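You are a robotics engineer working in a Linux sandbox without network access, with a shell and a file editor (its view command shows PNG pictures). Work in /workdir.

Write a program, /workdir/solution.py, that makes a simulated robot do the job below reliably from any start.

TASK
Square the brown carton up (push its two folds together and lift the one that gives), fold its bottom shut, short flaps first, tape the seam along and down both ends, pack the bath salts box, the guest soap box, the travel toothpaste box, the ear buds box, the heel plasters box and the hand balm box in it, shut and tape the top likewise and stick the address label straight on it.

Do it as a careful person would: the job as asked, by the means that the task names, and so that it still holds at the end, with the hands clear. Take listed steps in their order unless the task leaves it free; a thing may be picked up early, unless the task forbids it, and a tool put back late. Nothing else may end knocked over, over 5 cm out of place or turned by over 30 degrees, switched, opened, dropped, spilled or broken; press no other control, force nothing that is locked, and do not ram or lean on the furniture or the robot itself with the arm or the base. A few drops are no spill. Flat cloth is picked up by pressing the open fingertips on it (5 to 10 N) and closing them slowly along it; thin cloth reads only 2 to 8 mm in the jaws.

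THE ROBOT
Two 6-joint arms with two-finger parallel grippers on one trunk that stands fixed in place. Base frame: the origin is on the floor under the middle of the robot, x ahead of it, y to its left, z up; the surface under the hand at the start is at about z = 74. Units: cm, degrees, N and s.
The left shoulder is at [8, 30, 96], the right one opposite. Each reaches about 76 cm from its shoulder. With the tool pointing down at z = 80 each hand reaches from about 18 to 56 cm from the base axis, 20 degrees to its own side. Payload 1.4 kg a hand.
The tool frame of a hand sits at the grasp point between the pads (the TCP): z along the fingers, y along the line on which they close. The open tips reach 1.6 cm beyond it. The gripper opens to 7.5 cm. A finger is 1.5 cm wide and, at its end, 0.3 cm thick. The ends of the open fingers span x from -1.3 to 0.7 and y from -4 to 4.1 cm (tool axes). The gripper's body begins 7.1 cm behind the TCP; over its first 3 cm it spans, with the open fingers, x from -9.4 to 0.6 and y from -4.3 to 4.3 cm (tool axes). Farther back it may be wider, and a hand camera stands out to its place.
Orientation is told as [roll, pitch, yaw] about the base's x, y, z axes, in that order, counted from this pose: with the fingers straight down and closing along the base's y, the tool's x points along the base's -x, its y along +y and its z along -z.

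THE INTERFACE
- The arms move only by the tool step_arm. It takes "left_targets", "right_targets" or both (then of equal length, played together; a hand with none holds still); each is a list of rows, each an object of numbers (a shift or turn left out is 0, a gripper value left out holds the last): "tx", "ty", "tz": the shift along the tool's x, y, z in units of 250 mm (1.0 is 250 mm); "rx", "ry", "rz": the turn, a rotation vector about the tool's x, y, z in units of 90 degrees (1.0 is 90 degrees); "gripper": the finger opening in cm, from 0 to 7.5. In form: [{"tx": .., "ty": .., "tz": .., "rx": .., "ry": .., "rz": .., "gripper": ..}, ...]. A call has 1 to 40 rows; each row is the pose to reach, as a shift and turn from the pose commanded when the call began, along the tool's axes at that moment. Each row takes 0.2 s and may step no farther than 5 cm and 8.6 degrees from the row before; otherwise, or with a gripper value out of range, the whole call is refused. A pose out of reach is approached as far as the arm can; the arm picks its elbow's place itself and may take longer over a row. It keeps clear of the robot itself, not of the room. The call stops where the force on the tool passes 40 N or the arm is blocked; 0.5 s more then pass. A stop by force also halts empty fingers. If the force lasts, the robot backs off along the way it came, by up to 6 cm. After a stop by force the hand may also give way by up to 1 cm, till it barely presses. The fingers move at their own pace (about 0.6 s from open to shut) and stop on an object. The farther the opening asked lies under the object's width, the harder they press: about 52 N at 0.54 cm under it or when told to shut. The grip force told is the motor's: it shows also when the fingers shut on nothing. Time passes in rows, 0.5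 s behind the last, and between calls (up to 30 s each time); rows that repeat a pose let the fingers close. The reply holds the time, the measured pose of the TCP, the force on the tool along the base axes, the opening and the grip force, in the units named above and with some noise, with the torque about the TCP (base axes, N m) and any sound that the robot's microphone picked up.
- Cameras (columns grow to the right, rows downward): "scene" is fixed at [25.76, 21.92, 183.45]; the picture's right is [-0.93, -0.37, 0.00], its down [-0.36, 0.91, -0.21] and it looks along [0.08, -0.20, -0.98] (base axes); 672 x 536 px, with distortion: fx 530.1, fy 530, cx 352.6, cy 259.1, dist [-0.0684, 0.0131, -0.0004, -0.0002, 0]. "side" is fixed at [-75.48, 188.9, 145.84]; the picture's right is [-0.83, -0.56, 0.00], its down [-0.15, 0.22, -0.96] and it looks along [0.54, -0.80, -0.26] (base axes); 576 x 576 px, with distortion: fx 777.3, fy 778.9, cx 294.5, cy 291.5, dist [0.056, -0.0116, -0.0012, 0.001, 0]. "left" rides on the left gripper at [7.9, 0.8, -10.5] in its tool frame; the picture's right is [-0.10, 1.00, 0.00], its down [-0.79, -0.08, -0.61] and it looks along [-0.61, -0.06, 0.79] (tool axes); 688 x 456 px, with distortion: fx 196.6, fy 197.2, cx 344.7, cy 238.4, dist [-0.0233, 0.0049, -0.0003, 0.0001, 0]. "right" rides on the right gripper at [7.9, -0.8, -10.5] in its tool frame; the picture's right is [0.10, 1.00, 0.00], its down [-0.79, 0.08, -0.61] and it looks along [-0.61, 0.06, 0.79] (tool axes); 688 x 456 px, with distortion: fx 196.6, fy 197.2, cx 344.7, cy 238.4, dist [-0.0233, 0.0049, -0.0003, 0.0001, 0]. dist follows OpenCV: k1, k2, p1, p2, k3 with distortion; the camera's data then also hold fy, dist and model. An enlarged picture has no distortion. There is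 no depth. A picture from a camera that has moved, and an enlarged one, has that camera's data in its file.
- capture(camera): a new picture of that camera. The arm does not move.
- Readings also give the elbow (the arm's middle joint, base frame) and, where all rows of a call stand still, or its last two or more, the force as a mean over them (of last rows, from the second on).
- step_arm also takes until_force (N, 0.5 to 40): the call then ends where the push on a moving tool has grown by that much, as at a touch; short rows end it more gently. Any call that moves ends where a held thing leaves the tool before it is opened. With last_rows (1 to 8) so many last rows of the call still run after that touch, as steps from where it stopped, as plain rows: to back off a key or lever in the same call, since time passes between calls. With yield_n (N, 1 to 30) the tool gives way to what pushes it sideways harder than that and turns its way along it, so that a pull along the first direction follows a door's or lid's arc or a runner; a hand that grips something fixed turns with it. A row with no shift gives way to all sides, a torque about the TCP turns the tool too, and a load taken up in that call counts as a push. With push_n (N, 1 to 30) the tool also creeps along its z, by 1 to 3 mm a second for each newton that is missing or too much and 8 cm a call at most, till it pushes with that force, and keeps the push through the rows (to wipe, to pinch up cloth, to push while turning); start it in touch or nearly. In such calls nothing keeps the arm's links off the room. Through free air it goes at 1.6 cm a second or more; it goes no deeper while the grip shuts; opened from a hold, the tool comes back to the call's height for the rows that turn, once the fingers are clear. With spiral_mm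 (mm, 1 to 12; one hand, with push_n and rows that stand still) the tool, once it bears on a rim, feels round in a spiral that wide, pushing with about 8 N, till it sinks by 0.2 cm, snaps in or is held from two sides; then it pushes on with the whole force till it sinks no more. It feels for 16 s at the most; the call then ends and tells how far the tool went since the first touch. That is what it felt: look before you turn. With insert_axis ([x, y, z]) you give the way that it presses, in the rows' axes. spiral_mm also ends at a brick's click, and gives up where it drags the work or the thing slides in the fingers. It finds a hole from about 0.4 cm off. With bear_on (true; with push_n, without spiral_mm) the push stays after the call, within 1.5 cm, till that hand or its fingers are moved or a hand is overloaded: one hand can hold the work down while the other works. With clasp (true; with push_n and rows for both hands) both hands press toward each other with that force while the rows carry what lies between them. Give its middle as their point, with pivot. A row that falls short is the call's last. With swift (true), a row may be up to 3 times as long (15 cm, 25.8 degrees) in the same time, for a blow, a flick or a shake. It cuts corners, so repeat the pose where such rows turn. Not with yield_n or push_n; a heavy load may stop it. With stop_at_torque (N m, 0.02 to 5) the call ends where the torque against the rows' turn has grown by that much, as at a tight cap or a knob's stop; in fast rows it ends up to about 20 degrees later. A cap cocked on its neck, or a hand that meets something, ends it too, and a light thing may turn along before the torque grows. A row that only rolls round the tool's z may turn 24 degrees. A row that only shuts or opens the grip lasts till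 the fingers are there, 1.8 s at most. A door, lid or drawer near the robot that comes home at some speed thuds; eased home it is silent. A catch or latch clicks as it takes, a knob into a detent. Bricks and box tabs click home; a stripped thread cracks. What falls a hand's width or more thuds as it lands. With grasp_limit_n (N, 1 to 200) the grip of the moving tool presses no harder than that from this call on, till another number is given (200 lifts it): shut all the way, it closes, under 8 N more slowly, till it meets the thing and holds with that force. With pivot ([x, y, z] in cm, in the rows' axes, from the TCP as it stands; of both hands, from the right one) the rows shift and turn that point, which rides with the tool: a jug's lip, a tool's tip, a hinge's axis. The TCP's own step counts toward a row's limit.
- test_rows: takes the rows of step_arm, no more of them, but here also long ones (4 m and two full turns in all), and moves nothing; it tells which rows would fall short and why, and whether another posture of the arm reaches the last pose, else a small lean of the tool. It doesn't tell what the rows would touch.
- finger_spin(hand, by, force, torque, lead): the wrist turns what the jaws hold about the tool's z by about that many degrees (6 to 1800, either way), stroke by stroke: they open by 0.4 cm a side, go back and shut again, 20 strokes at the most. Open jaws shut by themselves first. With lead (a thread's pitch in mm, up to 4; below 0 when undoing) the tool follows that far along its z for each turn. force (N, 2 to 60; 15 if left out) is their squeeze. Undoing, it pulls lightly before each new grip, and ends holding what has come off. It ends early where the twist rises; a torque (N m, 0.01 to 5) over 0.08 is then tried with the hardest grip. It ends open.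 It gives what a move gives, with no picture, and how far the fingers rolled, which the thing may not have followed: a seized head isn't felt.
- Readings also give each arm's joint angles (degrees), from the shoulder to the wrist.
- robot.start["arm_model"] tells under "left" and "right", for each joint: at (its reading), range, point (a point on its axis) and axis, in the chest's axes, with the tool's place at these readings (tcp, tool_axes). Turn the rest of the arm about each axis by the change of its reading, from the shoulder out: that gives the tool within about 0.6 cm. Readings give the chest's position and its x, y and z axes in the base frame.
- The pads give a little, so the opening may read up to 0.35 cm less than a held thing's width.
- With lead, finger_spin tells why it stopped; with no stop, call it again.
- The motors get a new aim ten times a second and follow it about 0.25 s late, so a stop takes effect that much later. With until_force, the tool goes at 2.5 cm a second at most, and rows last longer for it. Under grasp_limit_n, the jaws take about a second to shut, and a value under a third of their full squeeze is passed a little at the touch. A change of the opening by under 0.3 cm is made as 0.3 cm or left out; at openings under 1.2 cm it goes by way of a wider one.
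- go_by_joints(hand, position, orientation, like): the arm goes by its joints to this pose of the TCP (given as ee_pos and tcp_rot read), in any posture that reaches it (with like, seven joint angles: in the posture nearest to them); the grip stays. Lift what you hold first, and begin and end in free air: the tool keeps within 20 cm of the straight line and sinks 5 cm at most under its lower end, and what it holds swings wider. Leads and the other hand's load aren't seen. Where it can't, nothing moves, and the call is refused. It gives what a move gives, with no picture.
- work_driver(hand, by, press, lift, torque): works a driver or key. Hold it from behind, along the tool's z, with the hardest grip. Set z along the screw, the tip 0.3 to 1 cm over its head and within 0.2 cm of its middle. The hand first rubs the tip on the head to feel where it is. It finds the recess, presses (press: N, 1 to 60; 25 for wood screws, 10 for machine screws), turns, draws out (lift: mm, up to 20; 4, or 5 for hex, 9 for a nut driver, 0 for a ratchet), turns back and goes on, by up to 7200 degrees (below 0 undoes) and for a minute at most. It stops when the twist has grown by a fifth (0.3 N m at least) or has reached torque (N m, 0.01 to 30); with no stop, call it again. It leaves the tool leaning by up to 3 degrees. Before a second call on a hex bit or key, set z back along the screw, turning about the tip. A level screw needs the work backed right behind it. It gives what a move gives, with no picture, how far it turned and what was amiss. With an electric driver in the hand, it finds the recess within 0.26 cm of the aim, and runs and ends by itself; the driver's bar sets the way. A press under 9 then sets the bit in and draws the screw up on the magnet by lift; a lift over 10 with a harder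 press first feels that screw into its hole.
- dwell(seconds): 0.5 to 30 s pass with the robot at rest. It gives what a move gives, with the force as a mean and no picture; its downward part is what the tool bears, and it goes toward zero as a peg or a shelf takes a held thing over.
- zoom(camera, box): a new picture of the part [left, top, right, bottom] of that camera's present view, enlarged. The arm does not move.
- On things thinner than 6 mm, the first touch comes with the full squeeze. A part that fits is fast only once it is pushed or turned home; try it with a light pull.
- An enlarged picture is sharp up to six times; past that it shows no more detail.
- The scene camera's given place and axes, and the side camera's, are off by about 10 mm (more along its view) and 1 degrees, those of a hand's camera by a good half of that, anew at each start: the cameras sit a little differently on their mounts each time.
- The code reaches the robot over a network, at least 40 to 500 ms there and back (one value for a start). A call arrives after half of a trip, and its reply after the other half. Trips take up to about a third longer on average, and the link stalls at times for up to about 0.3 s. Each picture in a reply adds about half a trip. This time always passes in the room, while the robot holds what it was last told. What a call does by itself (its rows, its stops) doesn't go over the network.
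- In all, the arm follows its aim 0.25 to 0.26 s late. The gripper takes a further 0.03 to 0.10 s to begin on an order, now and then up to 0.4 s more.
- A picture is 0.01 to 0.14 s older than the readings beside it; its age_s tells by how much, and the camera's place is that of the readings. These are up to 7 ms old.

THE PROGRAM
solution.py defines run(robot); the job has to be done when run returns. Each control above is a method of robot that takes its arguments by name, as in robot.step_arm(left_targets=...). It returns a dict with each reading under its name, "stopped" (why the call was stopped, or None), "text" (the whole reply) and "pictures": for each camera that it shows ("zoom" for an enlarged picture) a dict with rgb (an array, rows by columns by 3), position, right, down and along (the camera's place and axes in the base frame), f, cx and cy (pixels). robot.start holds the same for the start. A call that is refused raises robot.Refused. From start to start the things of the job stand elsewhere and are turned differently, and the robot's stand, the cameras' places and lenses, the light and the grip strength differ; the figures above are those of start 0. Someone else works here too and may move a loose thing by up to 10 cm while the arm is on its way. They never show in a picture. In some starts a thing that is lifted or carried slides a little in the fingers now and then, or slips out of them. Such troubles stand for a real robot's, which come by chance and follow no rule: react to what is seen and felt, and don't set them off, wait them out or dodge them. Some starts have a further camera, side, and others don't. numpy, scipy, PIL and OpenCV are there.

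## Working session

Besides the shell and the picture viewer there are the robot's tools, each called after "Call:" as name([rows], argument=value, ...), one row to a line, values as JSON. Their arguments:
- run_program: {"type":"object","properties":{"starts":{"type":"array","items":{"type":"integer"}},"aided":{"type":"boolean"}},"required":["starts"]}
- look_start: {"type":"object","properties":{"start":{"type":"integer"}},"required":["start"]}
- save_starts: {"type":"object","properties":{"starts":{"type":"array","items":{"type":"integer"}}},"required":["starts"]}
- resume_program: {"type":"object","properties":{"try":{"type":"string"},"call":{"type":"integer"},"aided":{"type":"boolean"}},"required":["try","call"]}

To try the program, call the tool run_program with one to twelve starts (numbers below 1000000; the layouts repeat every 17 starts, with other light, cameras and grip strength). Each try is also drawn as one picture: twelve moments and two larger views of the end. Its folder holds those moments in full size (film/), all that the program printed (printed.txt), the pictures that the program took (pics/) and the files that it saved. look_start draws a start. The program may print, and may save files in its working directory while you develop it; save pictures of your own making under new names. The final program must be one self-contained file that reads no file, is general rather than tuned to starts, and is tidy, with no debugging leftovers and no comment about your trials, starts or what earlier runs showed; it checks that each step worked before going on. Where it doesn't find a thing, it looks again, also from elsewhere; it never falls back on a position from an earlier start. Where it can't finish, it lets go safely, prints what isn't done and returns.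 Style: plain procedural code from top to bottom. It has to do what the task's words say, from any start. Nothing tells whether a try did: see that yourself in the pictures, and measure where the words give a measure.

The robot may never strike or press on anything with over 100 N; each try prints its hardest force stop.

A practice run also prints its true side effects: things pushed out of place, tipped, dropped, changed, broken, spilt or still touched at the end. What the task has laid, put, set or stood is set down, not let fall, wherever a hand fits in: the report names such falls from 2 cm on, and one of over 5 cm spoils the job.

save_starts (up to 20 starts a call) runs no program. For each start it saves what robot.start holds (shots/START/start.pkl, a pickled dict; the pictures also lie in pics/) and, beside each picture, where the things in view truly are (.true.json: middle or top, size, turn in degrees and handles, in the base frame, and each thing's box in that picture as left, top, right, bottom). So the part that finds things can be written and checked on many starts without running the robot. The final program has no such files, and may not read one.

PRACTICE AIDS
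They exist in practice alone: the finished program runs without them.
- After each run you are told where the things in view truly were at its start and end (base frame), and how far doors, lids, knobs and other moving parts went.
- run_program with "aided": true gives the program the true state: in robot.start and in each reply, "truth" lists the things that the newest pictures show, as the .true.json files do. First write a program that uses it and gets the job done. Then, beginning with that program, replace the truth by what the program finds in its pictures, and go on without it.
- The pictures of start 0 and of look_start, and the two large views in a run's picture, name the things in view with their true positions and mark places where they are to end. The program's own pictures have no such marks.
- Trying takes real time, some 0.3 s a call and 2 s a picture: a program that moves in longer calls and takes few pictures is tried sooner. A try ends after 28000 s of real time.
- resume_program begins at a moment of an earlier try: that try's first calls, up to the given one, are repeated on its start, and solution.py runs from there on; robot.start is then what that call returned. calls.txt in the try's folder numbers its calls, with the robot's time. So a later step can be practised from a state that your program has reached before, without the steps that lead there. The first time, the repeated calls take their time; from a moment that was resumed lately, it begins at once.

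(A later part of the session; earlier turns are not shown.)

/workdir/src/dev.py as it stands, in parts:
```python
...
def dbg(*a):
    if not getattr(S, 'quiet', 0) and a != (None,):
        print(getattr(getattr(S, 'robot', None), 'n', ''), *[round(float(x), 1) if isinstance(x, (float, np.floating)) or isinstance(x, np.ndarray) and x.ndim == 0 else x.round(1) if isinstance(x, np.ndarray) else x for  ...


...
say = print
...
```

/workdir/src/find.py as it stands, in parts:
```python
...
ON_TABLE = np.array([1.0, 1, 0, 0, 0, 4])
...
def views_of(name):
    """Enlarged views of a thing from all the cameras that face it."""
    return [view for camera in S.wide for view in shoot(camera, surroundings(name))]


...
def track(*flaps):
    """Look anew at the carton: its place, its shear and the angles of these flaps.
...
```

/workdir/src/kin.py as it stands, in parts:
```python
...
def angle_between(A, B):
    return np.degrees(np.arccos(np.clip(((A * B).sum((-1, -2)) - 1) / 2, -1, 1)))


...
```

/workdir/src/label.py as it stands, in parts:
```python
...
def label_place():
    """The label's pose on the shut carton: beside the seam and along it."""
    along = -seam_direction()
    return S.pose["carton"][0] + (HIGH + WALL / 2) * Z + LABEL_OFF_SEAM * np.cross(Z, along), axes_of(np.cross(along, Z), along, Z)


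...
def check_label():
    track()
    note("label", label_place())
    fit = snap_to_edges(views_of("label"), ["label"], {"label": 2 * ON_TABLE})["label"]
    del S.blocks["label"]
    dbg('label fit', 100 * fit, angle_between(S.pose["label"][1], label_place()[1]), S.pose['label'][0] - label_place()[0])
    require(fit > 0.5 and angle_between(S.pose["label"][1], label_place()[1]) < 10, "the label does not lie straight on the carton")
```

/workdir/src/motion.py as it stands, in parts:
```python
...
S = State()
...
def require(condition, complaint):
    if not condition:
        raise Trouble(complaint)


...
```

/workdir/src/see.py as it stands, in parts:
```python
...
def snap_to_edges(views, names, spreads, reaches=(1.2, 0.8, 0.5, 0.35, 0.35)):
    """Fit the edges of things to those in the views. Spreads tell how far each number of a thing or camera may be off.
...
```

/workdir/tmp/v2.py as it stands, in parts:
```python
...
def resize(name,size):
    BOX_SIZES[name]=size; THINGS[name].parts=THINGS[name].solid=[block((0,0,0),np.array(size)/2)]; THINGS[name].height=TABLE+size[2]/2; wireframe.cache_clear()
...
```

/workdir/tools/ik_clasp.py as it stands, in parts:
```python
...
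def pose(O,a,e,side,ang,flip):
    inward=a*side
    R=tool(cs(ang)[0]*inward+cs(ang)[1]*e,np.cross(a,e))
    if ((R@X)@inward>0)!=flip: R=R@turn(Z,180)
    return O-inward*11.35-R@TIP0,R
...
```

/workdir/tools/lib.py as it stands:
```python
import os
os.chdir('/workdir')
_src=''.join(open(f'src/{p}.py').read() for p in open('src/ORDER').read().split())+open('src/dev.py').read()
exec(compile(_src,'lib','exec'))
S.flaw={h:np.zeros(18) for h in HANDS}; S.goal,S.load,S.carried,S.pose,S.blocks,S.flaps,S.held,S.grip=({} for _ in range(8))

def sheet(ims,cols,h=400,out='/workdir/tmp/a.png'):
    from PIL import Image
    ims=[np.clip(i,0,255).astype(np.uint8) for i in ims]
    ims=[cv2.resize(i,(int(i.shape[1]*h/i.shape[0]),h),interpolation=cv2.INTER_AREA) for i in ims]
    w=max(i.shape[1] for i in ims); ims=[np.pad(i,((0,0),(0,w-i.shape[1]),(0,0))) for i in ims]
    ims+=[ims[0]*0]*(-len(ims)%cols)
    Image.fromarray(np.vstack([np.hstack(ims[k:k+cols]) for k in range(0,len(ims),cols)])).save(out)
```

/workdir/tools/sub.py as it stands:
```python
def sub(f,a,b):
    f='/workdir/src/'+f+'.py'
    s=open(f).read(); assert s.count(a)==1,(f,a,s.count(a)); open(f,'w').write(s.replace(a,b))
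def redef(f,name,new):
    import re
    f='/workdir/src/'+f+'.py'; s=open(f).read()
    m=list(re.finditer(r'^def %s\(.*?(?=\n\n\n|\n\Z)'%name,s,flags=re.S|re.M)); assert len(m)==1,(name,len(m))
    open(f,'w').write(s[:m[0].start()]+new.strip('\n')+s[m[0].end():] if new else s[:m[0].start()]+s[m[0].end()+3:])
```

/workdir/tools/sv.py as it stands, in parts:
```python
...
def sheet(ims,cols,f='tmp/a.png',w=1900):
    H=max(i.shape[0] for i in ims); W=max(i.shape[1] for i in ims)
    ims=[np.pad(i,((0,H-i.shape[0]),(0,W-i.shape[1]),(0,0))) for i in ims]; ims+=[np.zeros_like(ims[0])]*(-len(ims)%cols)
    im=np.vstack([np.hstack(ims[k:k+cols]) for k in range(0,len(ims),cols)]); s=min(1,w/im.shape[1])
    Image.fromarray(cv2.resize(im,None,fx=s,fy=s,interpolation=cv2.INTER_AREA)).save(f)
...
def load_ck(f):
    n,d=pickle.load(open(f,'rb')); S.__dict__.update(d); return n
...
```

```bash
cd /workdir && export OMP_NUM_THREADS=1 OPENBLAS_NUM_THREADS=1 && ls -t runs/113_start44/pics/*.png | head -0; ls runs/113_start44/pics | grep png | sort -n | tail -14 | tr '\n' ' '; cat > tmp/q4.py <<'EOF'
exec(open('/workdir/tools/sv.py').read())
d='runs/113_start44'
load_ck(d+'/ck_end.pkl'); S.robot=None
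fs=sorted(glob.glob(d+'/pics/*.png'),key=lambda f:int(os.path.basename(f).split('_')[0]))
ims=[np.array(Image.open(f).convert('RGB')) for f in fs[-14:]]
sheet([cv2.resize(i,(400,int(400*i.shape[0]/i.shape[1]))) for i in ims],5)
EOF
python3 tmp/q4.py; sed -n 340,356p runs/113_start44/log.txt | cut -c1-250
```

```text
1185_zoom.png 1186_zoom.png 1187_zoom.png 1188_scene.png 1189_zoom.png 1190_zoom.png 1191_zoom.png 1192_zoom.png 1193_zoom.png 1194_zoom.png 1198_zoom.png 1199_zoom.png 1200_zoom.png 1201_scene.png 1038 brighter [-0.9  0.   0.8] redder [1.1 0.9 0.7]
DONE tape the top cpu 4 == checkpoint 19 at call 1038 t=2448.5
1040 SEEN label 0.3,0.2,0 moved 0.2
1040 label -3.4 25.0 66.0 90.0
1045 SEEN label 0.3,0.1,0 moved 0.0
  [call 1050 text: left hand out of reach, approached as far as the arm can: row 30 (row 30: the arm would meet the robot's body; short by 0.5 cm and 0.0 degrees)]
1058 press 3.4 (hd 0 lean 12 q [58.  5. 87.])
1063 first_good 2 2.0
1063 press 2.0 (hd -28 lean 60 q [-29. -34.  38.])
1076 TRACK true [46.8 -8.3 79.2] hd -27 up [-0.  0.  1.] th 88 bb=90 bt=90 lt=90 rt=90 | prior (0.1,-0.1,-0.0) hd -0.1 sh 0  | seen (0.1,-0.1,-0.0) hd 0.1 sh 0  0.73
1079 label fit 28.1 4.4 [-0. -0.  0.]
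1079 TROUBLE Trouble('the label does not lie straight on the carton') @ put_label_on:2783 > check_label:2708 > require:191  th=87.6 bb=90 bt=90 lt=90 rt=90 [50.0, -1.3, 79.2] -27.0 90
Trouble: the label does not lie straight on the carton
1085 TRACK true [46.8 -8.3 79.2] hd -27 up [-0.  0.  1.] th 88 bb=90 bt=90 lt=90 rt=90 | prior (0.1,-0.1,-0.0) hd 0.1 sh 0  | seen (0.1,-0.1,-0.0) hd 0.1 sh 0  0.74
1089 TRACK true [46.8 -8.3 79.2] hd -27 up [-0.  0.  1.] th 88 bb=90 bt=90 lt=90 rt=90 | prior (0.1,-0.1,-0.0) hd 0.1 sh 0  | seen (0.1,-0.1,-0.0) hd 0.1 sh 0  0.72
1092 label fit 25.0 2.1 [-0.1 -0.2  0. ]
1092 TROUBLE Trouble('the label does not lie straight on the carton') @ put_label_on:2783 > check_label:2708 > require:191  th=87.6 bb=90 bt=90 lt=90 rt=90 [50.0, -1.3, 79.2] -27.0 90
```

View /workdir/tmp/a.png

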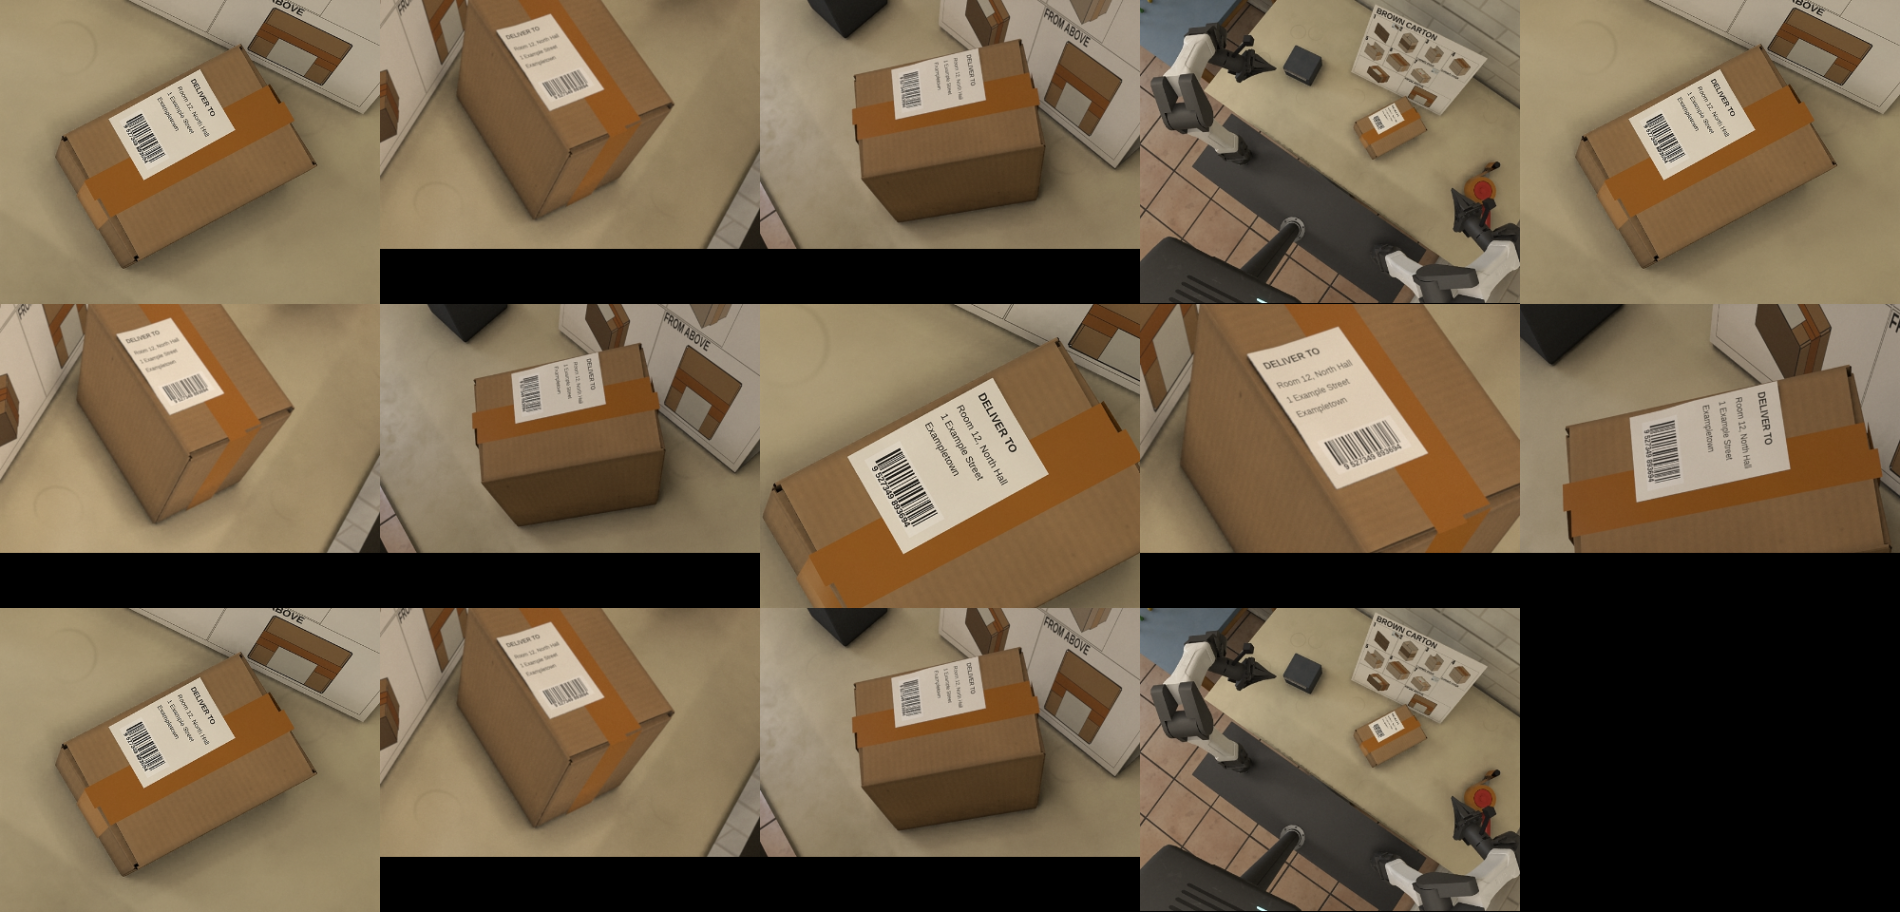

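```bash
cd /workdir && python3 - <<'EOF'
exec(open('/workdir/tools/sub.py').read())
redef('label','check_label','''def check_label():
    track()
    S.pose["label"] = place = label_place()
    views, blocks, S.blocks = views_of("label"), S.blocks, {}
    fit = snap_to_edges(views, ["label"], {"label": 2 * ON_TABLE})["label"]
    S.blocks = blocks
    dbg('label fit', 100 * fit, angle_between(S.pose["label"][1], place[1]), S.pose['label'][0] - place[0])
    require(fit > 0.5 and angle_between(S.pose["label"][1], place[1]) < 10, "the label does not lie straight on the carton")
''')
EOF
cat src/pack.py
```

```text
# ---------------------------------------------------------------- moving and packing the boxes

# Each box's slot, in the order of packing: x, y, the box that lies under it, and its turn.
# Tall boxes stay near the middle, clear of the short flaps as these swing in.
SLOTS = {"heel plasters box": (7.0, 3.5, None, 0), "travel toothpaste box": (-4.8, -3.1, None, 0),
         "guest soap box": (6.5, -2.3, None, 0), "bath salts box": (-1.1, 3.5, None, 0),
         "hand balm box": (-0.7, -4.3, "travel toothpaste box", 0), "ear buds box": (-0.5, 2.9, "bath salts box", 90)}
FLOOR, RELEASE_HEIGHT, BOX_SQUEEZE = -4.5, 1.2, 14


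def box_size(name):
    return np.array(BOX_SIZES[name])


def box_block(name, pose):
    return block(pose[0], box_size(name) / 2, pose[1])


def box_balls(name):
    """Balls along a box's edges, in its own frame."""
    half = box_size(name) / 2 - 0.3
    steps = vec(*grid(np.linspace(-1, 1, 7), (-1, 0, 1), (-1, 1)))
    return np.array([(*(step * half), 0.3) for step in steps if (abs(step) == 1).sum() > 1])


def box_grips(name):
    """Ways to hold a box from above, in its own frame: anywhere along it, leaning, and across either side that fits."""
    length, width, height = box_size(name)
    place, lean, yaw = grid(np.linspace(-1, 1, 7), range(-72, 73, 6), range(0, 360, 180 if length > 6 else 90))
    R = aim(yaw, lean)
    tip = toward(yaw) * (place * (np.where(yaw % 180, width, length) / 2 - 1.5))[:, None] + (height / 2 - 1.4) * Z
    return tip - R @ TIP, R


def grip_width(name, grip):
    return abs(grip[1][..., 1]) @ box_size(name)


def swayed(pose, grips, yaws, tilts):
    """The box's poses when it is turned a little about the grip, as the jaws will set it straight, and what that costs."""
    yaw, tilt = grid(yaws, tilts)
    across = axes_of(np.cross(grips[1][:, :, 1], Z), grips[1][:, :, 1], Z)[:, None]
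    R = across @ turn(Z, yaw) @ turn(X, tilt) @ transposed(across)
    pivot = point_of(grips, TIP)[:, None] * (1, 1, 0)
    return compose(pose, (pivot - apply(R, pivot), R)), abs(yaw) / 45 + abs(tilt) / 25


def best_of_each(poses, scores):
    chosen = np.arange(len(scores)), scores.argmax(1)
    return pick(poses, chosen), scores[chosen]


def away_from(hand, place):
    return unit((place - arm_base(hand)) * (1, 1, 0))


def table_options(hand, name, pose, grips, yaws=(0,), tilts=(0,), without=()):
    """For each grip the hand's best pose at a box on the table, and its score."""
    boxes, cost = swayed(pose, grips, yaws, tilts)
    poses = compose(boxes, (grips[0][:, None], grips[1][:, None]))
    local = hand_balls(7.5)
    margins = np.minimum.reduce([margin(hand, poses, local, room(name, *without)[1:]), slack(hand, shifted(poses, 4 * Z)) / 6 + 0.5,
                                 slack(hand, shifted(poses, away_from(hand, pose[0]))) / 6 + 0.5])
    fine = margins > -1
    balls = moved(local, pick(poses, fine))
    margins[fine] = np.minimum.reduce([margins[fine], 0.8 + clearance(balls, [TABLE_TOP]), 1.0 + 2 * clearance(balls, [box_block(name, pose)])])
    # Where the jaws meet the box askew, both have to land well short of its ends.
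    seen = compose(invert(pose), poses)
    skew = np.minimum(abs(seen[1][..., :2, 1]).min(-1), 0.7)
    lengthwise = abs(np.cross(grips[1][:, :, 1], Z))
    to_end = (lengthwise * (box_size(name) / 2 - abs(point_of(grips, TIP)))).sum(-1)[:, None]
    short = 1.4 + grip_width(name, grips)[:, None] / 2 * skew / np.sqrt(1 - skew ** 2) - to_end
    return best_of_each(poses, np.minimum(margins, 1.5) - cost - 4 * np.maximum(short, 0))


def deck():
    """The open carton's frame for packing: at its floor, x to the robot's right."""
    along = -seam_direction()
    return S.pose["carton"][0] + FLOOR * Z, axes_of(along, np.cross(Z, along), Z)


def slot_pose(name, above=0.0):
    x, y, under, yaw = SLOTS[name]
    z = box_size(under)[2] if under else 0.0
    return compose(deck(), (vec(x, y, z + above + box_size(name)[2] / 2), turn(Z, yaw)))


def shaft(*without):
    """The room's blocks, with the open carton's walls and flaps made thick outward."""
    rim = HIGH + FLAP - FLOOR
    walls = [block(side * (inner + 1.2) + rim / 2 * Z, (LONG + WIDE - inner + 1) * (1 - abs(side) - Z) + 1.2 * abs(side) + rim / 2 * Z)
             for axis, inner in ((X, LONG - WALL), (Y, WIDE - WALL)) for side in (axis, -axis)]
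    return room(*CARTON_PARTS, *without) + blocks_at(deck(), walls)


def slot_options(name, grips):
    """For each grip the right hand's best pose to let go of a box in its slot, and its score."""
    boxes, cost = swayed(slot_pose(name, RELEASE_HEIGHT), grips, (0,), range(-24, 25, 3))
    poses = compose(boxes, (grips[0][:, None], grips[1][:, None]))
    margins = np.minimum(margin("right", poses, hand_balls(grip_width(name, grips).max() + 0.7), shaft(name)),
                         slack("right", shifted(poses, 5 * Z)) / 6 + 0.5)
    return best_of_each(poses, np.minimum(margins, 1.5) - 0.2 * cost - 0.03 * norm(grips[0][:, None, :2]))


def take_box(hand, name, pose, grip):
    fingers(**{hand: 7.5})
    go(hand, shifted(pose, 4 * Z))
    pose = compose(seen_from(hand, name), pose)
    S.awkward.add(name)
    move(**{hand: [shifted(pose, 3 * Z), pose]}, step=1.0, hold=1)
    require(norm(falls_short(hand)) < 1.5, f"the hand does not get at the {name}")
    fingers(7, **{hand: 0}, grasp_limit_n=BOX_SQUEEZE)
    dbg('gap', gap(hand), grip_width(name, grip), falls_short(hand))
    require(-0.9 < gap(hand) - grip_width(name, grip) < 1.2, f"the fingers missed the {name}")
    S.awkward.discard(name)
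    take_up(hand, name, grip, box_balls(name))
    S.taken_at = pose
    lift(4 * Z, hand, step=1.0)


def ease_of_taking(name, pose, *without):
    return max(table_options(hand, name, pose, box_grips(name), (0, -24, 24), (0, -12, 12), without)[1].max() for hand in HANDS)


def plan_pushes(name):
    """Ways to swing a box round by pushing on a side near one end: their worth, the ease of taking it then, hand, path and its new pose."""
    start, (length, width, height), plans = S.pose[name], box_size(name), []
    lever, light = length / 2 - 1.4, CARTON_PARTS * int(S.shear < 55)
    for end, side, swing in itertools.product((1, -1), (1, -1), (30, 45, 60)):
        pivot, R = -end * (length ** 2 + width ** 2) / 14 / lever * X, turn(Z, -end * side * np.linspace(0, swing, 4))
        boxes = compose(start, (pivot - R @ pivot, R))
        target = pick(boxes, -1)
        spots = point_of(boxes, vec(end * lever, side * (width / 2 + 0.5), 1.6 - height / 2))
        normal = side * start[1][:, 1]
        spots = np.vstack([spots[0] + 1.2 * normal, spots])
        for hand in HANDS:
            poses, margins = touches(hand, spots[1], normal, [box_block(name, start)], room(name), arm_now(other(hand)))
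            near = np.argsort(-margins)[:300]
            R = poses[1][near]
            margins = np.minimum.reduce([margins[near], 3 * clearance(moved(hand_balls(0, -1.0), (spots[-1] - R @ TIP_BALL, R)), [box_block(name, target)])]
                                        + [margin(hand, (spot - R @ TIP_BALL, R), hand_balls(0, 1.0), room(name)) for spot in (spots[0], spots[0] + 4 * Z, spots[-1])]
                                        + [slack(hand, (spots[-1] + away_from(hand, spots[-1]) - R @ TIP_BALL, R)) / 6 + 0.5])
            k = margins.argmax()
            least = min(margins[k], clearance(moved(box_balls(name), target), room(name, *light)[1:]) + 0.5, 1.0)
            if least > 0.2:
                ease = ease_of_taking(name, target)
                plans.append((2 * least + ease - swing / 300, ease, hand, [(spot - R[k] @ TIP_BALL, R[k]) for spot in spots], target))
    dbg('pushes', [(h[0], round(float(s), 1)) for s, _, h, *_ in plans])
    return plans


def push_round(name, hand, path, target):
    dbg('push', hand, desc(hand, path[0]), desc(hand, path[-1]), target[0], heading_of(target[1][:, 0]))
    fingers(**{hand: 0})
    go(hand, shifted(path[0], 4 * Z))
    seen = seen_from(hand, name)
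    path = [compose(seen, pose) for pose in path]
    move(**{hand: path + [path[-2], shifted(path[-2], 4 * Z)]}, step=0.7)
    note(name, target)
    stand_by(hand)
    track()
    relocate(name)
    S.awkward.discard(name)


def make_takeable(name):
    relocate(name)
    for _ in range(3):
        ease = -9.0 if name in S.awkward else ease_of_taking(name, S.pose[name])
        plans = [plan for plan in plan_pushes(name) if plan[1] > ease + 0.3] if ease < 0.45 else []
        if not plans:
            return
        push_round(name, *max(plans, key=lambda plan: plan[0])[2:])


def plan_shift(name, targets):
    """The hand, grip, poses and target with which a box is best taken to one of some places on the table, and the score."""
    grips, plans = box_grips(name), []
    for hand in HANDS:
        takes, scores = table_options(hand, name, S.pose[name], grips, (0, -12, 12, -24, 24), (0, -12, 12, -24, 24))
        best = np.argsort(0.1 * norm(grips[0][:, :2]) - scores)[:100]
        for (target, worth), half_turn in itertools.product(targets if scores.max() > -1.5 else (), (0, 180)):
            target = target[0], target[1] @ turn(Z, half_turn)
            sets, also = table_options(hand, name, target, pick(grips, best))
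            total = scores[best] + worth + 0.3 * also + 3 * np.minimum(also, 0.5) - 0.1 * norm(grips[0][best, :2])
            k = total.argmax()
            plans.append((total[k], hand, pick(grips, best[k]), pick(takes, best[k]), pick(sets, k), target))
            dbg(plans.append(plans.pop() + (scores[best[k]], also[k], worth)))
    require(plans, f"no hand reaches the {name}")
    return max(plans, key=lambda plan: plan[0])


def set_box_down(hand, pose, target):
    go(hand, shifted(pose, 3 * Z))
    move(**{hand: [with_tip(pose, -1.5 * Z)]}, step=0.8, hold=1)
    let_go(hand, target, 7.5)
    lift(4 * Z, hand)
    stand_by(hand)


def shift_box(name, targets):
    _, hand, grip, taking, setting, target, *info = plan_shift(name, targets)
    dbg('shift', name, hand, np.array(info), desc(hand, taking), desc(hand, setting), target[0])
    take_box(hand, name, taking, grip)
    set_box_down(hand, setting, target)
    relocate(name)


def lying(name, x, y, yaw):
    return vec(x, y, TABLE + box_size(name)[2] / 2), turn(Z, yaw)


def plan_packing(name, pose, grips, releases, scores):
    """The grip and the poses with which the right hand best takes a box from a pose to its slot, and what that loses."""
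    plans = []
    for half_turn in (0, 180):
        takes, also = table_options("right", name, (pose[0], pose[1] @ turn(Z, half_turn)), grips)
        total = 3 * (scores - scores.max()) + np.minimum(also - 1.0, 0) + 1.0
        k = total.argmax()
        plans.append((total[k], pick(grips, k), pick(takes, k), pick(releases, k)))
    return max(plans, key=lambda plan: plan[0])


def slot_choices(name):
    grips = box_grips(name)
    releases, scores = slot_options(name, grips)
    best = np.argsort(-scores)[:30]
    return pick(grips, best), pick(releases, best), scores[best]


def staging_places(name, choices):
    places = [lying(name, *place) for place in zip(*grid((40, 44, 48), (3, 7, 11), range(0, 180, 20)))]
    places = [place for place in places if clearance(moved(box_balls(name), place), room(name)[1:]) > 1.5]
    return [(place, plan_packing(name, place, *choices)[0]) for place in places]


def put_in_slot(name, release):
    """Lower the box that the right hand holds into its slot, also if it has slid in the fingers."""
    rim, planned = S.pose["carton"][0][2] + HIGH + FLAP, S.grip["right"]
    way_in = way_out("right", release, riding("right"), shaft(), Z, lambda pose: pose[0][2] > rim + 8)
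    go("right", way_in[-1])
    look_in_hand("right")
    grip = S.grip["right"]
    if norm(grip[0] - planned[0]) > 0.7 or angle_between(grip[1], planned[1]) > 7:
        releases, scores = slot_options(name, (grip[0][None], grip[1][None]))
        dbg('slid', grip[0] - planned[0], angle_between(grip[1], planned[1]), scores[0])
        require(scores[0] > -0.5, f"the {name} has slid in the fingers")
        release = pick(releases, 0)
        way_in = way_out("right", release, riding("right"), shaft(), Z, lambda pose: pose[0][2] > rim + 8)
    move(right=way_in[::-1], step=1.0, swing=4.0, hold=1)
    dbg(contents(name), 'hand off', where('right')[0] - release[0])
    opening = gap("right") + 0.8
    let_go("right", slot_pose(name), opening)
    S.packed.add(name)
    dbg(contents(name))
    move(right=way_out("right", release, hand_balls(opening), shaft(name), Z, lambda pose: pose[0][2] > rim + 3)[1:], step=1.5)


def pack_box(name):
    if name not in S.packed:
        make_takeable(name)
        choices = slot_choices(name)
        if plan_packing(name, S.pose[name], *choices)[0] < 0.5:
            shift_box(name, staging_places(name, choices))
        score, grip, taking, release = plan_packing(name, S.pose[name], *choices)
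        dbg('pack', name, score, choices[2][0], grip[0], desc('right', taking), desc('right', release))
        take_box("right", name, taking, grip)
        put_in_slot(name, release)
        stand_by("right")
    track()
    dbg(contents())
    dbg(record('packed', name))


def work_area():
    """Blocks over the places that the carton, the gun and the hands will need."""
    area = [block((49, -8, TABLE), (17, 19, 6)), block((48, -9, TABLE), (26, 8, 6), turn(Z, -29)),
            block(PACKING_SPOT[0], (15, 12, 6), turn(Z, PACKING_SPOT[1])), block((44, 7, TABLE), (10, 10, 6))]
    start, end = flat_place(S.pose["carton"]), squaring_place()
    for t in (0, 0.5, 1) if S.shear < 55 else ():
        place, heading = start[0] + t * (end[0] - start[0]), start[1] + t * wrap(end[1] - start[1])
        area += [block(place + 7.5 * toward(heading), half, turn(Z, heading)) for half in ((19.5, 13.2, 6), (24.5, 8, 6))]
    return area


def stays_in_reach(name, pose):
    """Whether a hand can take a box from this pose once the carton stands open for packing."""
    carton, shut = standing(*PACKING_SPOT[0][:2], PACKING_SPOT[1], "top"), {(face, "bottom"): 90.0 for face in SHORT_FACES + LONG_FACES}
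    return supposing(carton, lambda: ease_of_taking(name, pose), shut) > 0.45


def free_places(name):
    """Poses for a box beside the work, where the table is seen to be bare, and what each is worth."""
    view, found = shoot("scene")[0], []
    for x, y in zip(*grid(range(20, 70, 4), range(-60, 61, 4))):
        hand = "left" if y > 0 else "right"
        pose = lying(name, x, y, heading_of(vec(x, y, 0) - arm_base(hand)))
        balls = moved(box_balls(name), pose)
        bare = colour_votes([view], vec(*np.meshgrid(x + np.arange(-4, 5), y + np.arange(-4, 5)), TABLE), "table")[..., 0].mean()
        free = min(clearance(balls, room(name)[1:]) - 2, clearance(balls, work_area()))
        if free > 0.5 and bare > 0.7 and x > S.near_edge + 2:
            found.append((pose, min(free, 3) / 3 - norm(pose[0] - S.pose[name][0]) / 50 - abs(norm(pose[0] - arm_base(hand)) - 48) / 30))
    return sorted(found, key=lambda one: -one[1])


def move_aside(name):
    make_takeable(name)
    places = free_places(name)
    sides = [[place for place in places if place[0][0][1] * side > 0][:6] for side in SIDE.values()]
    shift_box(name, [place for place in sides[0] + sides[1] if stays_in_reach(name, place[0])])


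def in_the_way(name):
    """Whether a box lies in the way of the work, or would get out of reach behind it."""
    return clearance(moved(box_balls(name), S.pose[name]), work_area()) < 0 or not stays_in_reach(name, S.pose[name])
```

```bash
cd /workdir && sed -n 1,60p runs/113_start39/log.txt | cut -c1-330
```

```text
64 ca89 le88 gu80 la96 he93 tr79 gu94 ba92 ha89 ea88
bath  -0.1,0.5,1|carto -0.1,0.4,0|ear b 0.1,0.2,-0|guest -0.1,0.4,-0|gun 0.2,0.4,-1|hand  0.2,0.3,-1|heel  -0.1,0.6,0|label 0.0,0.4,0|trave 0.0,0.4,0
DONE find the things cpu 16 == checkpoint 01 at call 64 t=182.2
66 SEEN  moved 0.1
70 SEEN gun 0.3,0.4,2 moved 0.1
73 first_good 15 2.9
73 gun to [ 43.  -52.   76.9] 55.0
82 SEEN gun 0.1,0.4,0 moved 0.1
DONE lay the tape gun ready cpu 1 == checkpoint 02 at call 82 t=227.9
85 SEEN guest -0.1,0.6,-0 moved 0.2
87 SEEN guest -0.1,0.6,-0 moved 0.0
88 shift guest soap box left [1.5 1.5 0.4] (hd 149 lean 6 q [56.  0. 16.]) (hd -164 lean 6 q [51.  1. -0.]) [40.  40.  75.5]
91 seen from left 78.7 [ 0.1 -0.3 -0.2] 0.5
93 gap 5.2 5.2 [0.1 0.  0.2]
  [call 95 step_arm: stopped in row 9 (left hand): the held thing left the tool; the comman F [-0.6, -1.0, 0.7] [-0.1, -0.9, -0.3]]
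95 TROUBLE Trouble('a move was stopped') @ clear_table:2728 > move_aside:2629 > shift_box:2524 > set_box_down:2513 > go:680 > move:322 > play:348  th=2.0  [50.3, 3.5, 74.2] -90.0 0
Trouble: a move was stopped
108 TRACK true [50.3 -4.  74.6] hd -90 up [-0. -1. -0.] th 2  | prior (-0.0,0.4,0.0) hd 0.3 sh 0  | seen (-0.0,0.4,0.1) hd 0.5 sh 1  0.88
112 faces guest soap box [0.8 0.8 0.2 0.5 1.4 1.4] [8.2 5.2 3. ]
115 SEEN guest -0.1,0.4,1 moved 17.0
118 faces bath salts box [0.8 1.1 0.4 1.2 1.5 2.2] [8.8 5.2 4. ]
121 SEEN bath  -0.2,0.5,-1 moved 8.9
125 SEEN hand  0.2,0.3,-0 moved 0.0
126 shift hand balm box right [1.5 1.5 0.4] (hd -75 lean 6 q [ 44.   6. -98.]) (hd 172 lean 6 q [71.  0.  0.]) [ 48. -36.  76.]
130 seen from right 77.8 [-0.   0.3 -0.5] 1.2
132 gap 4.7 4.8 [0.1 0.5 0.5]
141 faces hand balm box [4.8 5.8 6.4 4.9 7.6 5.3] [5.6 4.8 4. ]
141 SEEN hand  0.1,-0.0,1 moved 0.4
143 faces ear buds box [5.9 4.9 4.7 4.7 7.5 5. ] [7.8 4.8 3.8]
143 SEEN ear b -0.0,0.1,-1 moved 0.2
144 shift ear buds box right [1.5 1.5 0.4] (hd 27 lean 30 q [ 31. -15. -27.]) (hd -6 lean 30 q [35. -0. -0.]) [ 64.  -36.   75.9]
148 seen from right 79.6 [ 0.4  0.4 -0.1] 1.0
150 gap 4.7 4.8 [-0.   0.3  0.5]
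158 faces ear buds box [4.5 4.1 4.9 3.8 7.8 2.7] [7.8 4.8 3.8]
158 SEEN ear b 0.1,0.0,0 moved 0.8
161 SEEN trave -0.0,0.3,0 moved 0.2
161 pushes [('l', 0.4), ('l', 0.8), ('l', -0.0), ('l', 2.1), ('r', 2.2), ('r', 2.2)]
161 push right (hd 14 lean 60 q [-23.   8.  95.]) (hd 14 lean 60 q [-3.  6. 93.]) [71.9  4.1 75.4] 132.4
164 seen from right 61.1 [ 0.2 -0.1  0.3] 6.3
169 TRACK true [49.9 -4.  74.6] hd -91 up [-0. -1.  0.] th 2  | prior (0.3,0.4,0.1) hd 0.9 sh 1  | seen (-0.1,0.4,0.1) hd 0.2 sh 1  0.89
172 faces travel toothpaste box [3.3 3.3 3.  3.1 4.4 3.6] [11.5  3.4  2.8]
175 SEEN trave -0.0,0.3,0 moved 1.9
175 pushes [('l', -4.5)]
176 shift travel toothpaste box left [-0.1  1.2 -0.1] (hd -31 lean 55 q [ 5. 13. 23.]) (hd -3 lean 54 q [-62.   2.   0.]) [44.  28.  75.4]
180 seen from left 54.7 [ 1.3 -0.2 -0.4] 8.5
183 SEEN trave 0.0,0.2,1 moved 0.1
185 gap 0.0 3.4 [-0.8  0.8 -1.5]
185 TROUBLE Trouble('the fingers missed the travel toothpaste box') @ clear_table:2728 > move_aside:2629 > shift_box:2523 > take_box:2433 > require:191  th=2.0  [50.0, 3.5, 74.2] -91.0 0
Trouble: the fingers missed the travel toothpaste box
193 TRACK true [49.9 -4.  74.6] hd -91 up [-0. -1.  0.] th 2  | prior (-0.1,0.4,0.1) hd 0.2 sh 1  | seen (-0.0,0.4,0.1) hd 0.4 sh 1  0.97
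197 faces travel toothpaste box [3.3 3.5 3.  2.  3.9 3.1] [11.5  3.4  2.8]
200 SEEN trave 0.1,0.4,1 moved 2.0
204 SEEN trave 0.1,0.4,1 moved 0.0
204 pushes []
205 TROUBLE Trouble('no hand reaches the travel toothpaste box') @ clear_table:2728 > move_aside:2629 > shift_box:2521 > plan_shift:2508 > require:191  th=2.0  [50.0, 3.5, 74.2] -91.0 0
Trouble: no hand reaches the travel toothpaste box
211 TRACK true [49.9 -4.  74.6] hd -91 up [-0. -1.  0.] th 2  | prior (-0.0,0.4,0.1) hd 0.4 sh 1  | seen (-0.0,0.4,0.1) hd 0.4 sh 1  0.97
216 SEEN trave 0.1,0.4,1 moved 0.0
216 pushes []
217 TROUBLE Trouble('no hand reaches the travel toothpaste box') @ clear_table:2728 > move_aside:2629 > shift_box:2521 > plan_shift:2508 > require:191  th=2.0  [50.0, 3.5, 74.2] -91.0 0
```

```bash
cd /workdir && export OMP_NUM_THREADS=1 OPENBLAS_NUM_THREADS=1 && grep -h -A9 "pushes" runs/1[01]*_start{2,5,14,19,22,29,31,48,12}/log.txt 2>/dev/null | grep -E "push |shift trav|shift hand|shift ear|seen from|gap|TROUBLE" | cut -c1-170 | head -70; sed -n 176,186p runs/113_start39/calls.txt | cut -c1-200
```

```text
141 push left (hd -31 lean 48 q [-12.   4. 107.]) (hd -31 lean 48 q [  5.   6. 109.]) [68.9 -0.9 75.4] 39.2
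145 seen from left 80.0 [-0.1 -0.3 -0.1] 0.0
158 shift travel toothpaste box right [ 0.1  1.5 -0.9] (hd 35 lean 48 q [ 14. -12.  -7.]) (hd -20 lean 48 q [-3. -1.  1.]) [ 68.  -52.   75.4]
162 seen from right 68.8 [ 0.5  0.2 -0.2] 2.0
164 gap 3.4 3.4 [ 0.3 -0.2  0.4]
141 push right (hd 14 lean 60 q [-23.   9.  94.]) (hd 14 lean 60 q [-3.  6. 93.]) [71.8  4.  75.4] 132.1
144 seen from right 75.0 [ 0.3 -0.  -0.1] 0.2
156 shift travel toothpaste box left [ 0.4  1.2 -0.3] (hd -36 lean 55 q [ 3. 18. 26.]) (hd 9 lean 54 q [-23.   2.  -0.]) [68.  40.  75.4]
160 seen from left 55.1 [ 0.  -0.8 -0.1] 7.0
168 gap 3.8 3.4 [-0.3  0.2 -0.5]
138 push right (hd 0 lean 36 q [ 16.  15. 110.]) (hd 0 lean 36 q [ 28.  14. 108.]) [67.9  0.7 75.9] 136.0
141 seen from right 82.8 [ 0.2 -0.1 -0.1] 0.1
149 push right (hd 16 lean 48 q [-5.  4. 93.]) (hd 16 lean 48 q [ 8.  4. 93.]) [69.9  1.8 75.9] 150.3
152 seen from right 82.8 [ 0.2 -0.  -0. ] 0.4
161 shift ear buds box left [ 0.2  1.5 -0.5] (hd -26 lean 52 q [11.  3. 34.]) (hd -3 lean 48 q [-33.   1.   2.]) [48.  28.  75.9]
165 seen from left 79.6 [-0.3 -0.7  0.1] 0.9
167 gap 5.4 4.8 [-0.2  0.1 -0.1]
124 push left (hd -28 lean 60 q [-21.  -0.  79.]) (hd -28 lean 60 q [-7.  2. 81.]) [72.2  7.4 75.4] 129.9
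128 seen from left 43.1 [ 1.1 -1.4 -0.8] 12.4
141 shift travel toothpaste box left [ 0.7  1.2 -0. ] (hd -37 lean 54 q [ 6. 19. 17.]) (hd -3 lean 54 q [-62.  -1.   2.]) [44.  28.  75.4]
145 seen from left 70.3 [ 0.5 -0.1 -0.2] 1.2
147 gap 3.3 3.4 [-0.2  0.3 -0.3]
160 push right (hd 0 lean 48 q [ -7.  22. -66.]) (hd 0 lean 48 q [  7.  21. -67.]) [ 70.2 -11.5  75.9] 52.7
164 seen from right 82.5 [ 0.2  0.3 -0.2] 0.5
174 shift ear buds box right [ 0.8  1.5 -0.2] (hd 53 lean 55 q [ 12. -33. -39.]) (hd -9 lean 54 q [-15.   0.   3.]) [ 68.  -40.   75.9]
178 seen from right 82.0 [ 0.1  0.3 -0.1] 0.1
180 gap 5.0 4.8 [-0.3 -0.2 -0.1]
154 push left (hd -28 lean 60 q [-21.  -0.  79.]) (hd -28 lean 60 q [-8.  2. 81.]) [72.5  7.6 75.4] 130.7
158 seen from left 80.4 [ 0.1 -0.4 -0.2] 0.5
168 shift travel toothpaste box left [0.7 1.2 0.1] (hd -38 lean 54 q [ 7. 20. 18.]) (hd -3 lean 54 q [-62.  -1.   2.]) [44.  28.  75.4]
172 seen from left 84.4 [-0.  -0.2 -0. ] 0.2
174 gap 3.3 3.4 [-0.4  0.3 -0.6]
187 push right (hd 0 lean 48 q [ -3.  19. -67.]) (hd 0 lean 48 q [ 13.  18. -68.]) [ 70.5 -11.5  75.9] 52.8
191 seen from right 71.9 [-0.7 -0.  -0.2] 0.6
203 push right (hd 14 lean 60 q [-25.   8. -83.]) (hd 14 lean 60 q [-10.   6. -84.]) [ 74.1 -12.4  75.9] 30.4
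207 seen from right 80.3 [-0.9  0.  -0.2] 0.6
220 shift ear buds box right [0.1 1.5 0. ] (hd 52 lean 58 q [ 11. -38. -54.]) (hd -6 lean 54 q [-33.  -2.   2.]) [ 60.  -36.   75.9]
224 seen from right 79.6 [-0.5  0.7 -1.1] 1.2
226 gap 5.3 4.8 [-0.6 -0.4 -1. ]
176 378.0 s capture
177 381.0 s step_arm
178 387.4 s step_arm
179 390.1 s step_arm
180 390.2 s zoom
181 390.6 s zoom
182 391.0 s zoom
183 391.3 s zoom
184 393.6 s step_arm
185 400.1 s step_arm
186 401.8 s dwell
```

```bash
cd /workdir && cat src/motion.py
```

```text
# ---------------------------------------------------------------- moving the arms

class State:
    """What the program knows: the robot, its last readings and what has been measured."""


S = State()


class Trouble(Exception):
    """A step did not work."""


def require(condition, complaint):
    if not condition:
        raise Trouble(complaint)


def begin(robot):
    S.robot = robot
    S.now = robot.start
    S.flaw = {hand: np.zeros(18) for hand in HANDS}
    S.sent = {hand: read_pose(hand) for hand in HANDS}
    S.lead = {hand: np.zeros(6) for hand in HANDS}
    S.unsure, S.packed, S.awkward = set(), set(), set()
    S.goal, S.load, S.held, S.grip, S.carried, S.pose, S.blocks, S.flaps = ({} for _ in range(8))
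    S.shear, S.sounds, S.home, S.seen = 2.0, [], None, None


def other(hand):
    return HANDS[hand == "left"]


def read_pose(hand):
    return np.array(S.now[hand + "_ee_pos"], float), rpy(*S.now[hand + "_tcp_rot"])


def sag(q):
    """How far the arm's weight bends the joints beyond their readings."""
    upper, fore, last = np.radians(np.moveaxis(np.cumsum(q[..., 1:4], -1), -1, 0))
    swing = np.radians(q[..., 4])
    return vec(0, 0.49 * np.sin(upper) + 0.37 * np.sin(fore - 0.24), 0, 0.64 * np.sin(last), 0.47 * np.cos(last) * np.sin(swing), 0)


def true_base(hand, flaw):
    """A flaw holds six joint offsets, the camera mount's shift and turn, and the arm base's; the base's told place
    makes up for most of what the offsets would shift a hand that points down."""
    return arm_base(hand) + flaw[12:15] + 0.43 * (flaw[2] + flaw[3]) * X, from_rotvec(np.radians(flaw[15:18] - 0.9 * Y))


def pose_at(hand, q, flaw=None):
    """Where the tool truly is at these joint readings."""
    flaw = S.flaw[hand] if flaw is None else flaw
    (p, R), (base, tilt) = forward(hand, q + sag(q) + flaw[:6]), true_base(hand, flaw)
    return base + (p - arm_base(hand)) @ tilt.T, tilt @ R


def joints_at(hand, pose):
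    """The joint readings that put the tool truly at this pose."""
    base, tilt = true_base(hand, S.flaw[hand])
    q = inverse(hand, arm_base(hand) + (pose[0] - base) @ tilt, tilt.T @ pose[1]) - S.flaw[hand][:6]
    return q - sag(q)


def wrench(push, lever):
    return np.r_[push, np.cross(lever, push) / 100]


def placed(point, R, offset, push=np.zeros(3)):
    """The pose that puts a point riding with the tool at a place, where it exerts a force."""
    return point - R @ offset, R, wrench(push, R @ offset)


def joints_to_send(hand, pose):
    """The joint angles to ask for a true pose; its third part, if any, is a force and torque to exert there."""
    q = joints_at(hand, pose)
    effort = pose[2] if len(pose) > 2 else np.zeros(6)
    if hand in S.load:
        weight, centre = S.load[hand]
        effort = effort + wrench(weight * Z, pose[1] @ centre)
    return q + np.degrees(jacobian(hand, q) @ effort / JOINT_STIFFNESS)


def joint_slack(q):
    """Degrees left before the nearest joint's end; below zero where a pose is out of reach."""
    return np.minimum(q - JOINT_LOW, JOINT_HIGH - q).min(-1)


def slack(hand, pose):
    return joint_slack(joints_at(hand, pose))


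def where(hand):
    return pose_at(hand, inverse(hand, *read_pose(hand)))


def aimed(hand):
    return S.goal.get(hand) or pose_at(hand, inverse(hand, *S.sent[hand]))


def falls_short(hand):
    return aimed(hand)[0] - where(hand)[0]


def gap(hand):
    return S.now[hand + "_finger_gap"]


def between(a, b, t):
    """The pose a fraction t of the way from pose a to pose b."""
    push = sum(share * pose[2] for share, pose in ((1 - t, a), (t, b)) if len(pose) > 2)
    return a[0] + t * (b[0] - a[0]), a[1] @ from_rotvec(t * rotvec(a[1].T @ b[1])), push + np.zeros(6)


def rows_between(pairs, step, swing):
    """How many rows it takes to get from the first to the second pose of all these pairs."""
    count = max(max(norm(b[0] - a[0]) / step, angle_between(a[1], b[1]) / swing) for a, b in pairs)
    return max(1, math.ceil(count - 1e-6))


def as_row(origin, pose):
    shift = origin[1].T @ (pose[0] - origin[0]) / 25.0
    spin = rotvec(origin[1].T @ pose[1]) / (math.pi / 2)
    return dict(zip(("tx", "ty", "tz", "rx", "ry", "rz"), map(float, (*shift, *spin))))


def move(left=None, right=None, step=2.0, swing=6.0, grip=None, hold=0, **options):
    """Lead the hands through lists of true poses.

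    Each joint's aim runs ahead by what its friction would hold it back."""
    paths = {hand: path for hand, path in (("left", left), ("right", right)) if path}
    require(paths and all(slack(hand, pose) > -4 for hand, path in paths.items() for pose in path), "a place is out of reach")
    last = {hand: aimed(hand) for hand in paths}
    joints = {hand: joints_to_send(hand, last[hand]) for hand in paths}
    rows = []
    for k in range(max(len(path) for path in paths.values())):
        goal = {hand: path[min(k, len(path) - 1)] for hand, path in paths.items()}
        count = rows_between([(forward(h, joints[h]), forward(h, joints_to_send(h, goal[h]))) for h in paths], step, swing)
        for i in range(count):
            rows.append({})
            for hand in paths:
                q = joints_to_send(hand, between(last[hand], goal[hand], (i + 1) / count))
                S.lead[hand] = np.clip(S.lead[hand] + 2 * (q - joints[hand]), -JOINT_LAG, JOINT_LAG)
                joints[hand], rows[-1][hand] = q, forward(hand, q + S.lead[hand])
        last = goal
    S.goal.update(last)
    play(rows + rows[-1:] * hold, grip, **options)


def play(rows, grip=None, **options):
    """Send rows of poses, as the motors read them, in as few calls as they allow."""
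    hands, queue, S.sounds = list(rows[0]), [], []
    for before, row in zip([S.sent] + rows, rows):
        count = rows_between([(before[hand], row[hand]) for hand in hands], 4.8, 8.3)
        queue += [{hand: between(before[hand], row[hand], (i + 1) / count)[:2] for hand in hands} for i in range(count)]
    while queue:
        part = list(itertools.takewhile(lambda row: all(angle_between(S.sent[h][1], row[h][1]) < 150 for h in hands), queue[:40]))
        queue = queue[len(part):]
        call = {hand + "_targets": [as_row(S.sent[hand], row[hand]) for row in part] for hand in hands}
        for hand, opening in (grip or {}).items():
            call[hand + "_targets"][0]["gripper"] = float(opening)
        S.now = S.robot.step_arm(**call, **options)
        S.sounds += re.findall(r"\w+", S.now.get("heard") or "")
        misses = [float(cm) + float(degrees) / 4 for cm, degrees in re.findall(r"short by ([\d.]+) cm and ([\d.]+) deg", S.now["text"])]
        if misses:
            S.unsure.update(hands)
        if S.now["stopped"] or max(misses, default=0) > 2.5:
            for hand in hands:
                way = [S.sent[hand]] + [row[hand] for row in part]
                S.sent[hand] = read_pose(hand) if "the measured one" in S.now["text"] else nearest_on(way, read_pose(hand))
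                S.goal.pop(hand, None)
                S.unsure.add(hand)
            raise Trouble("a move was stopped")
        S.sent.update(part[-1])


def reset_aim(hand):
    """After a stop it is not known just where the motors aim; in free air, tell them anew."""
    p, R = S.sent[hand]
    angles = Rotation.from_matrix(R @ TOOL_DOWN).as_euler("xyz", degrees=True)
    try:
        S.now = S.robot.go_by_joints(hand=hand, position=list(map(float, p)), orientation=list(map(float, angles)))
        S.unsure.discard(hand)
    except S.robot.Refused:
        pass


def nearest_on(path, pose):
    """The pose on a path that lies nearest to the given one."""
    options = [between(a, b, t)[:2] for a, b in zip(path, path[1:]) for t in np.linspace(0, 1, 11)]
    return min(options, key=lambda o: norm(o[0] - pose[0]) + 0.1 * angle_between(o[1], pose[1]))


def fingers(rows=4, **openings):
    """Open or shut the fingers; their jolt at a touch can stop the call, and then they are told once more."""
    options = {key: openings.pop(key) for key in list(openings) if key not in HANDS}
    try:
        play([{hand: S.sent[hand] for hand in openings}] * rows, openings, **options)
    except Trouble:
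        play([{hand: S.sent[hand] for hand in openings}] * rows, openings, **options)


def rest(seconds=0.5):
    S.now = S.robot.dwell(seconds=seconds)


def settle(tolerance=0.15, **goals):
    """Make up for what the soft joints fall short of these poses, in free air."""
    for _ in range(3):
        paths = {}
        for hand, goal in goals.items():
            p, R = where(hand)
            if norm(goal[0] - p) > tolerance or angle_between(goal[1], R) > 6 * tolerance:
                sent = aimed(hand)
                paths[hand] = [(sent[0] + 0.7 * (goal[0] - p), from_rotvec(0.7 * rotvec(goal[1] @ R.T)) @ sent[1])]
        if not paths:
            return
        move(**paths)
```

```bash
cd /workdir && export OMP_NUM_THREADS=1 OPENBLAS_NUM_THREADS=1 && cat > tools/pics.py <<'EOF'
"""pics.py run first last: pictures taken between two calls (by time order)"""
exec(open('/workdir/tools/sv.py').read())
d,a,b=sys.argv[1],int(sys.argv[2]),int(sys.argv[3])
calls=[l.split() for l in open(d+'/calls.txt') if l[0].isdigit()]
shots=[int(c[0]) for c in calls if c[3] in ('capture','zoom')]
fs=sorted([f for f in glob.glob(d+'/pics/*.png') if not os.path.basename(f).startswith('000')],key=lambda f:int(os.path.basename(f).split('_')[0]))
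ims=[]
for n,f in zip(shots,fs):
    if a<=n<=b:
        i=np.array(Image.open(f).convert('RGB')); i=cv2.resize(i,(int(sys.argv[5]) if len(sys.argv)>5 else 470,)*1+(int((int(sys.argv[5]) if len(sys.argv)>5 else 470)*i.shape[0]/i.shape[1]),)); cv2.putText(i,str(n),(5,22),0,0.7,(255,0,0),2); ims.append(i)
say(len(shots),len(fs))
sheet(ims,int(sys.argv[4]) if len(sys.argv)>4 else 4)
EOF
python3 tools/pics.py runs/113_start39 164 197 5 380
```

```text
116 116
```

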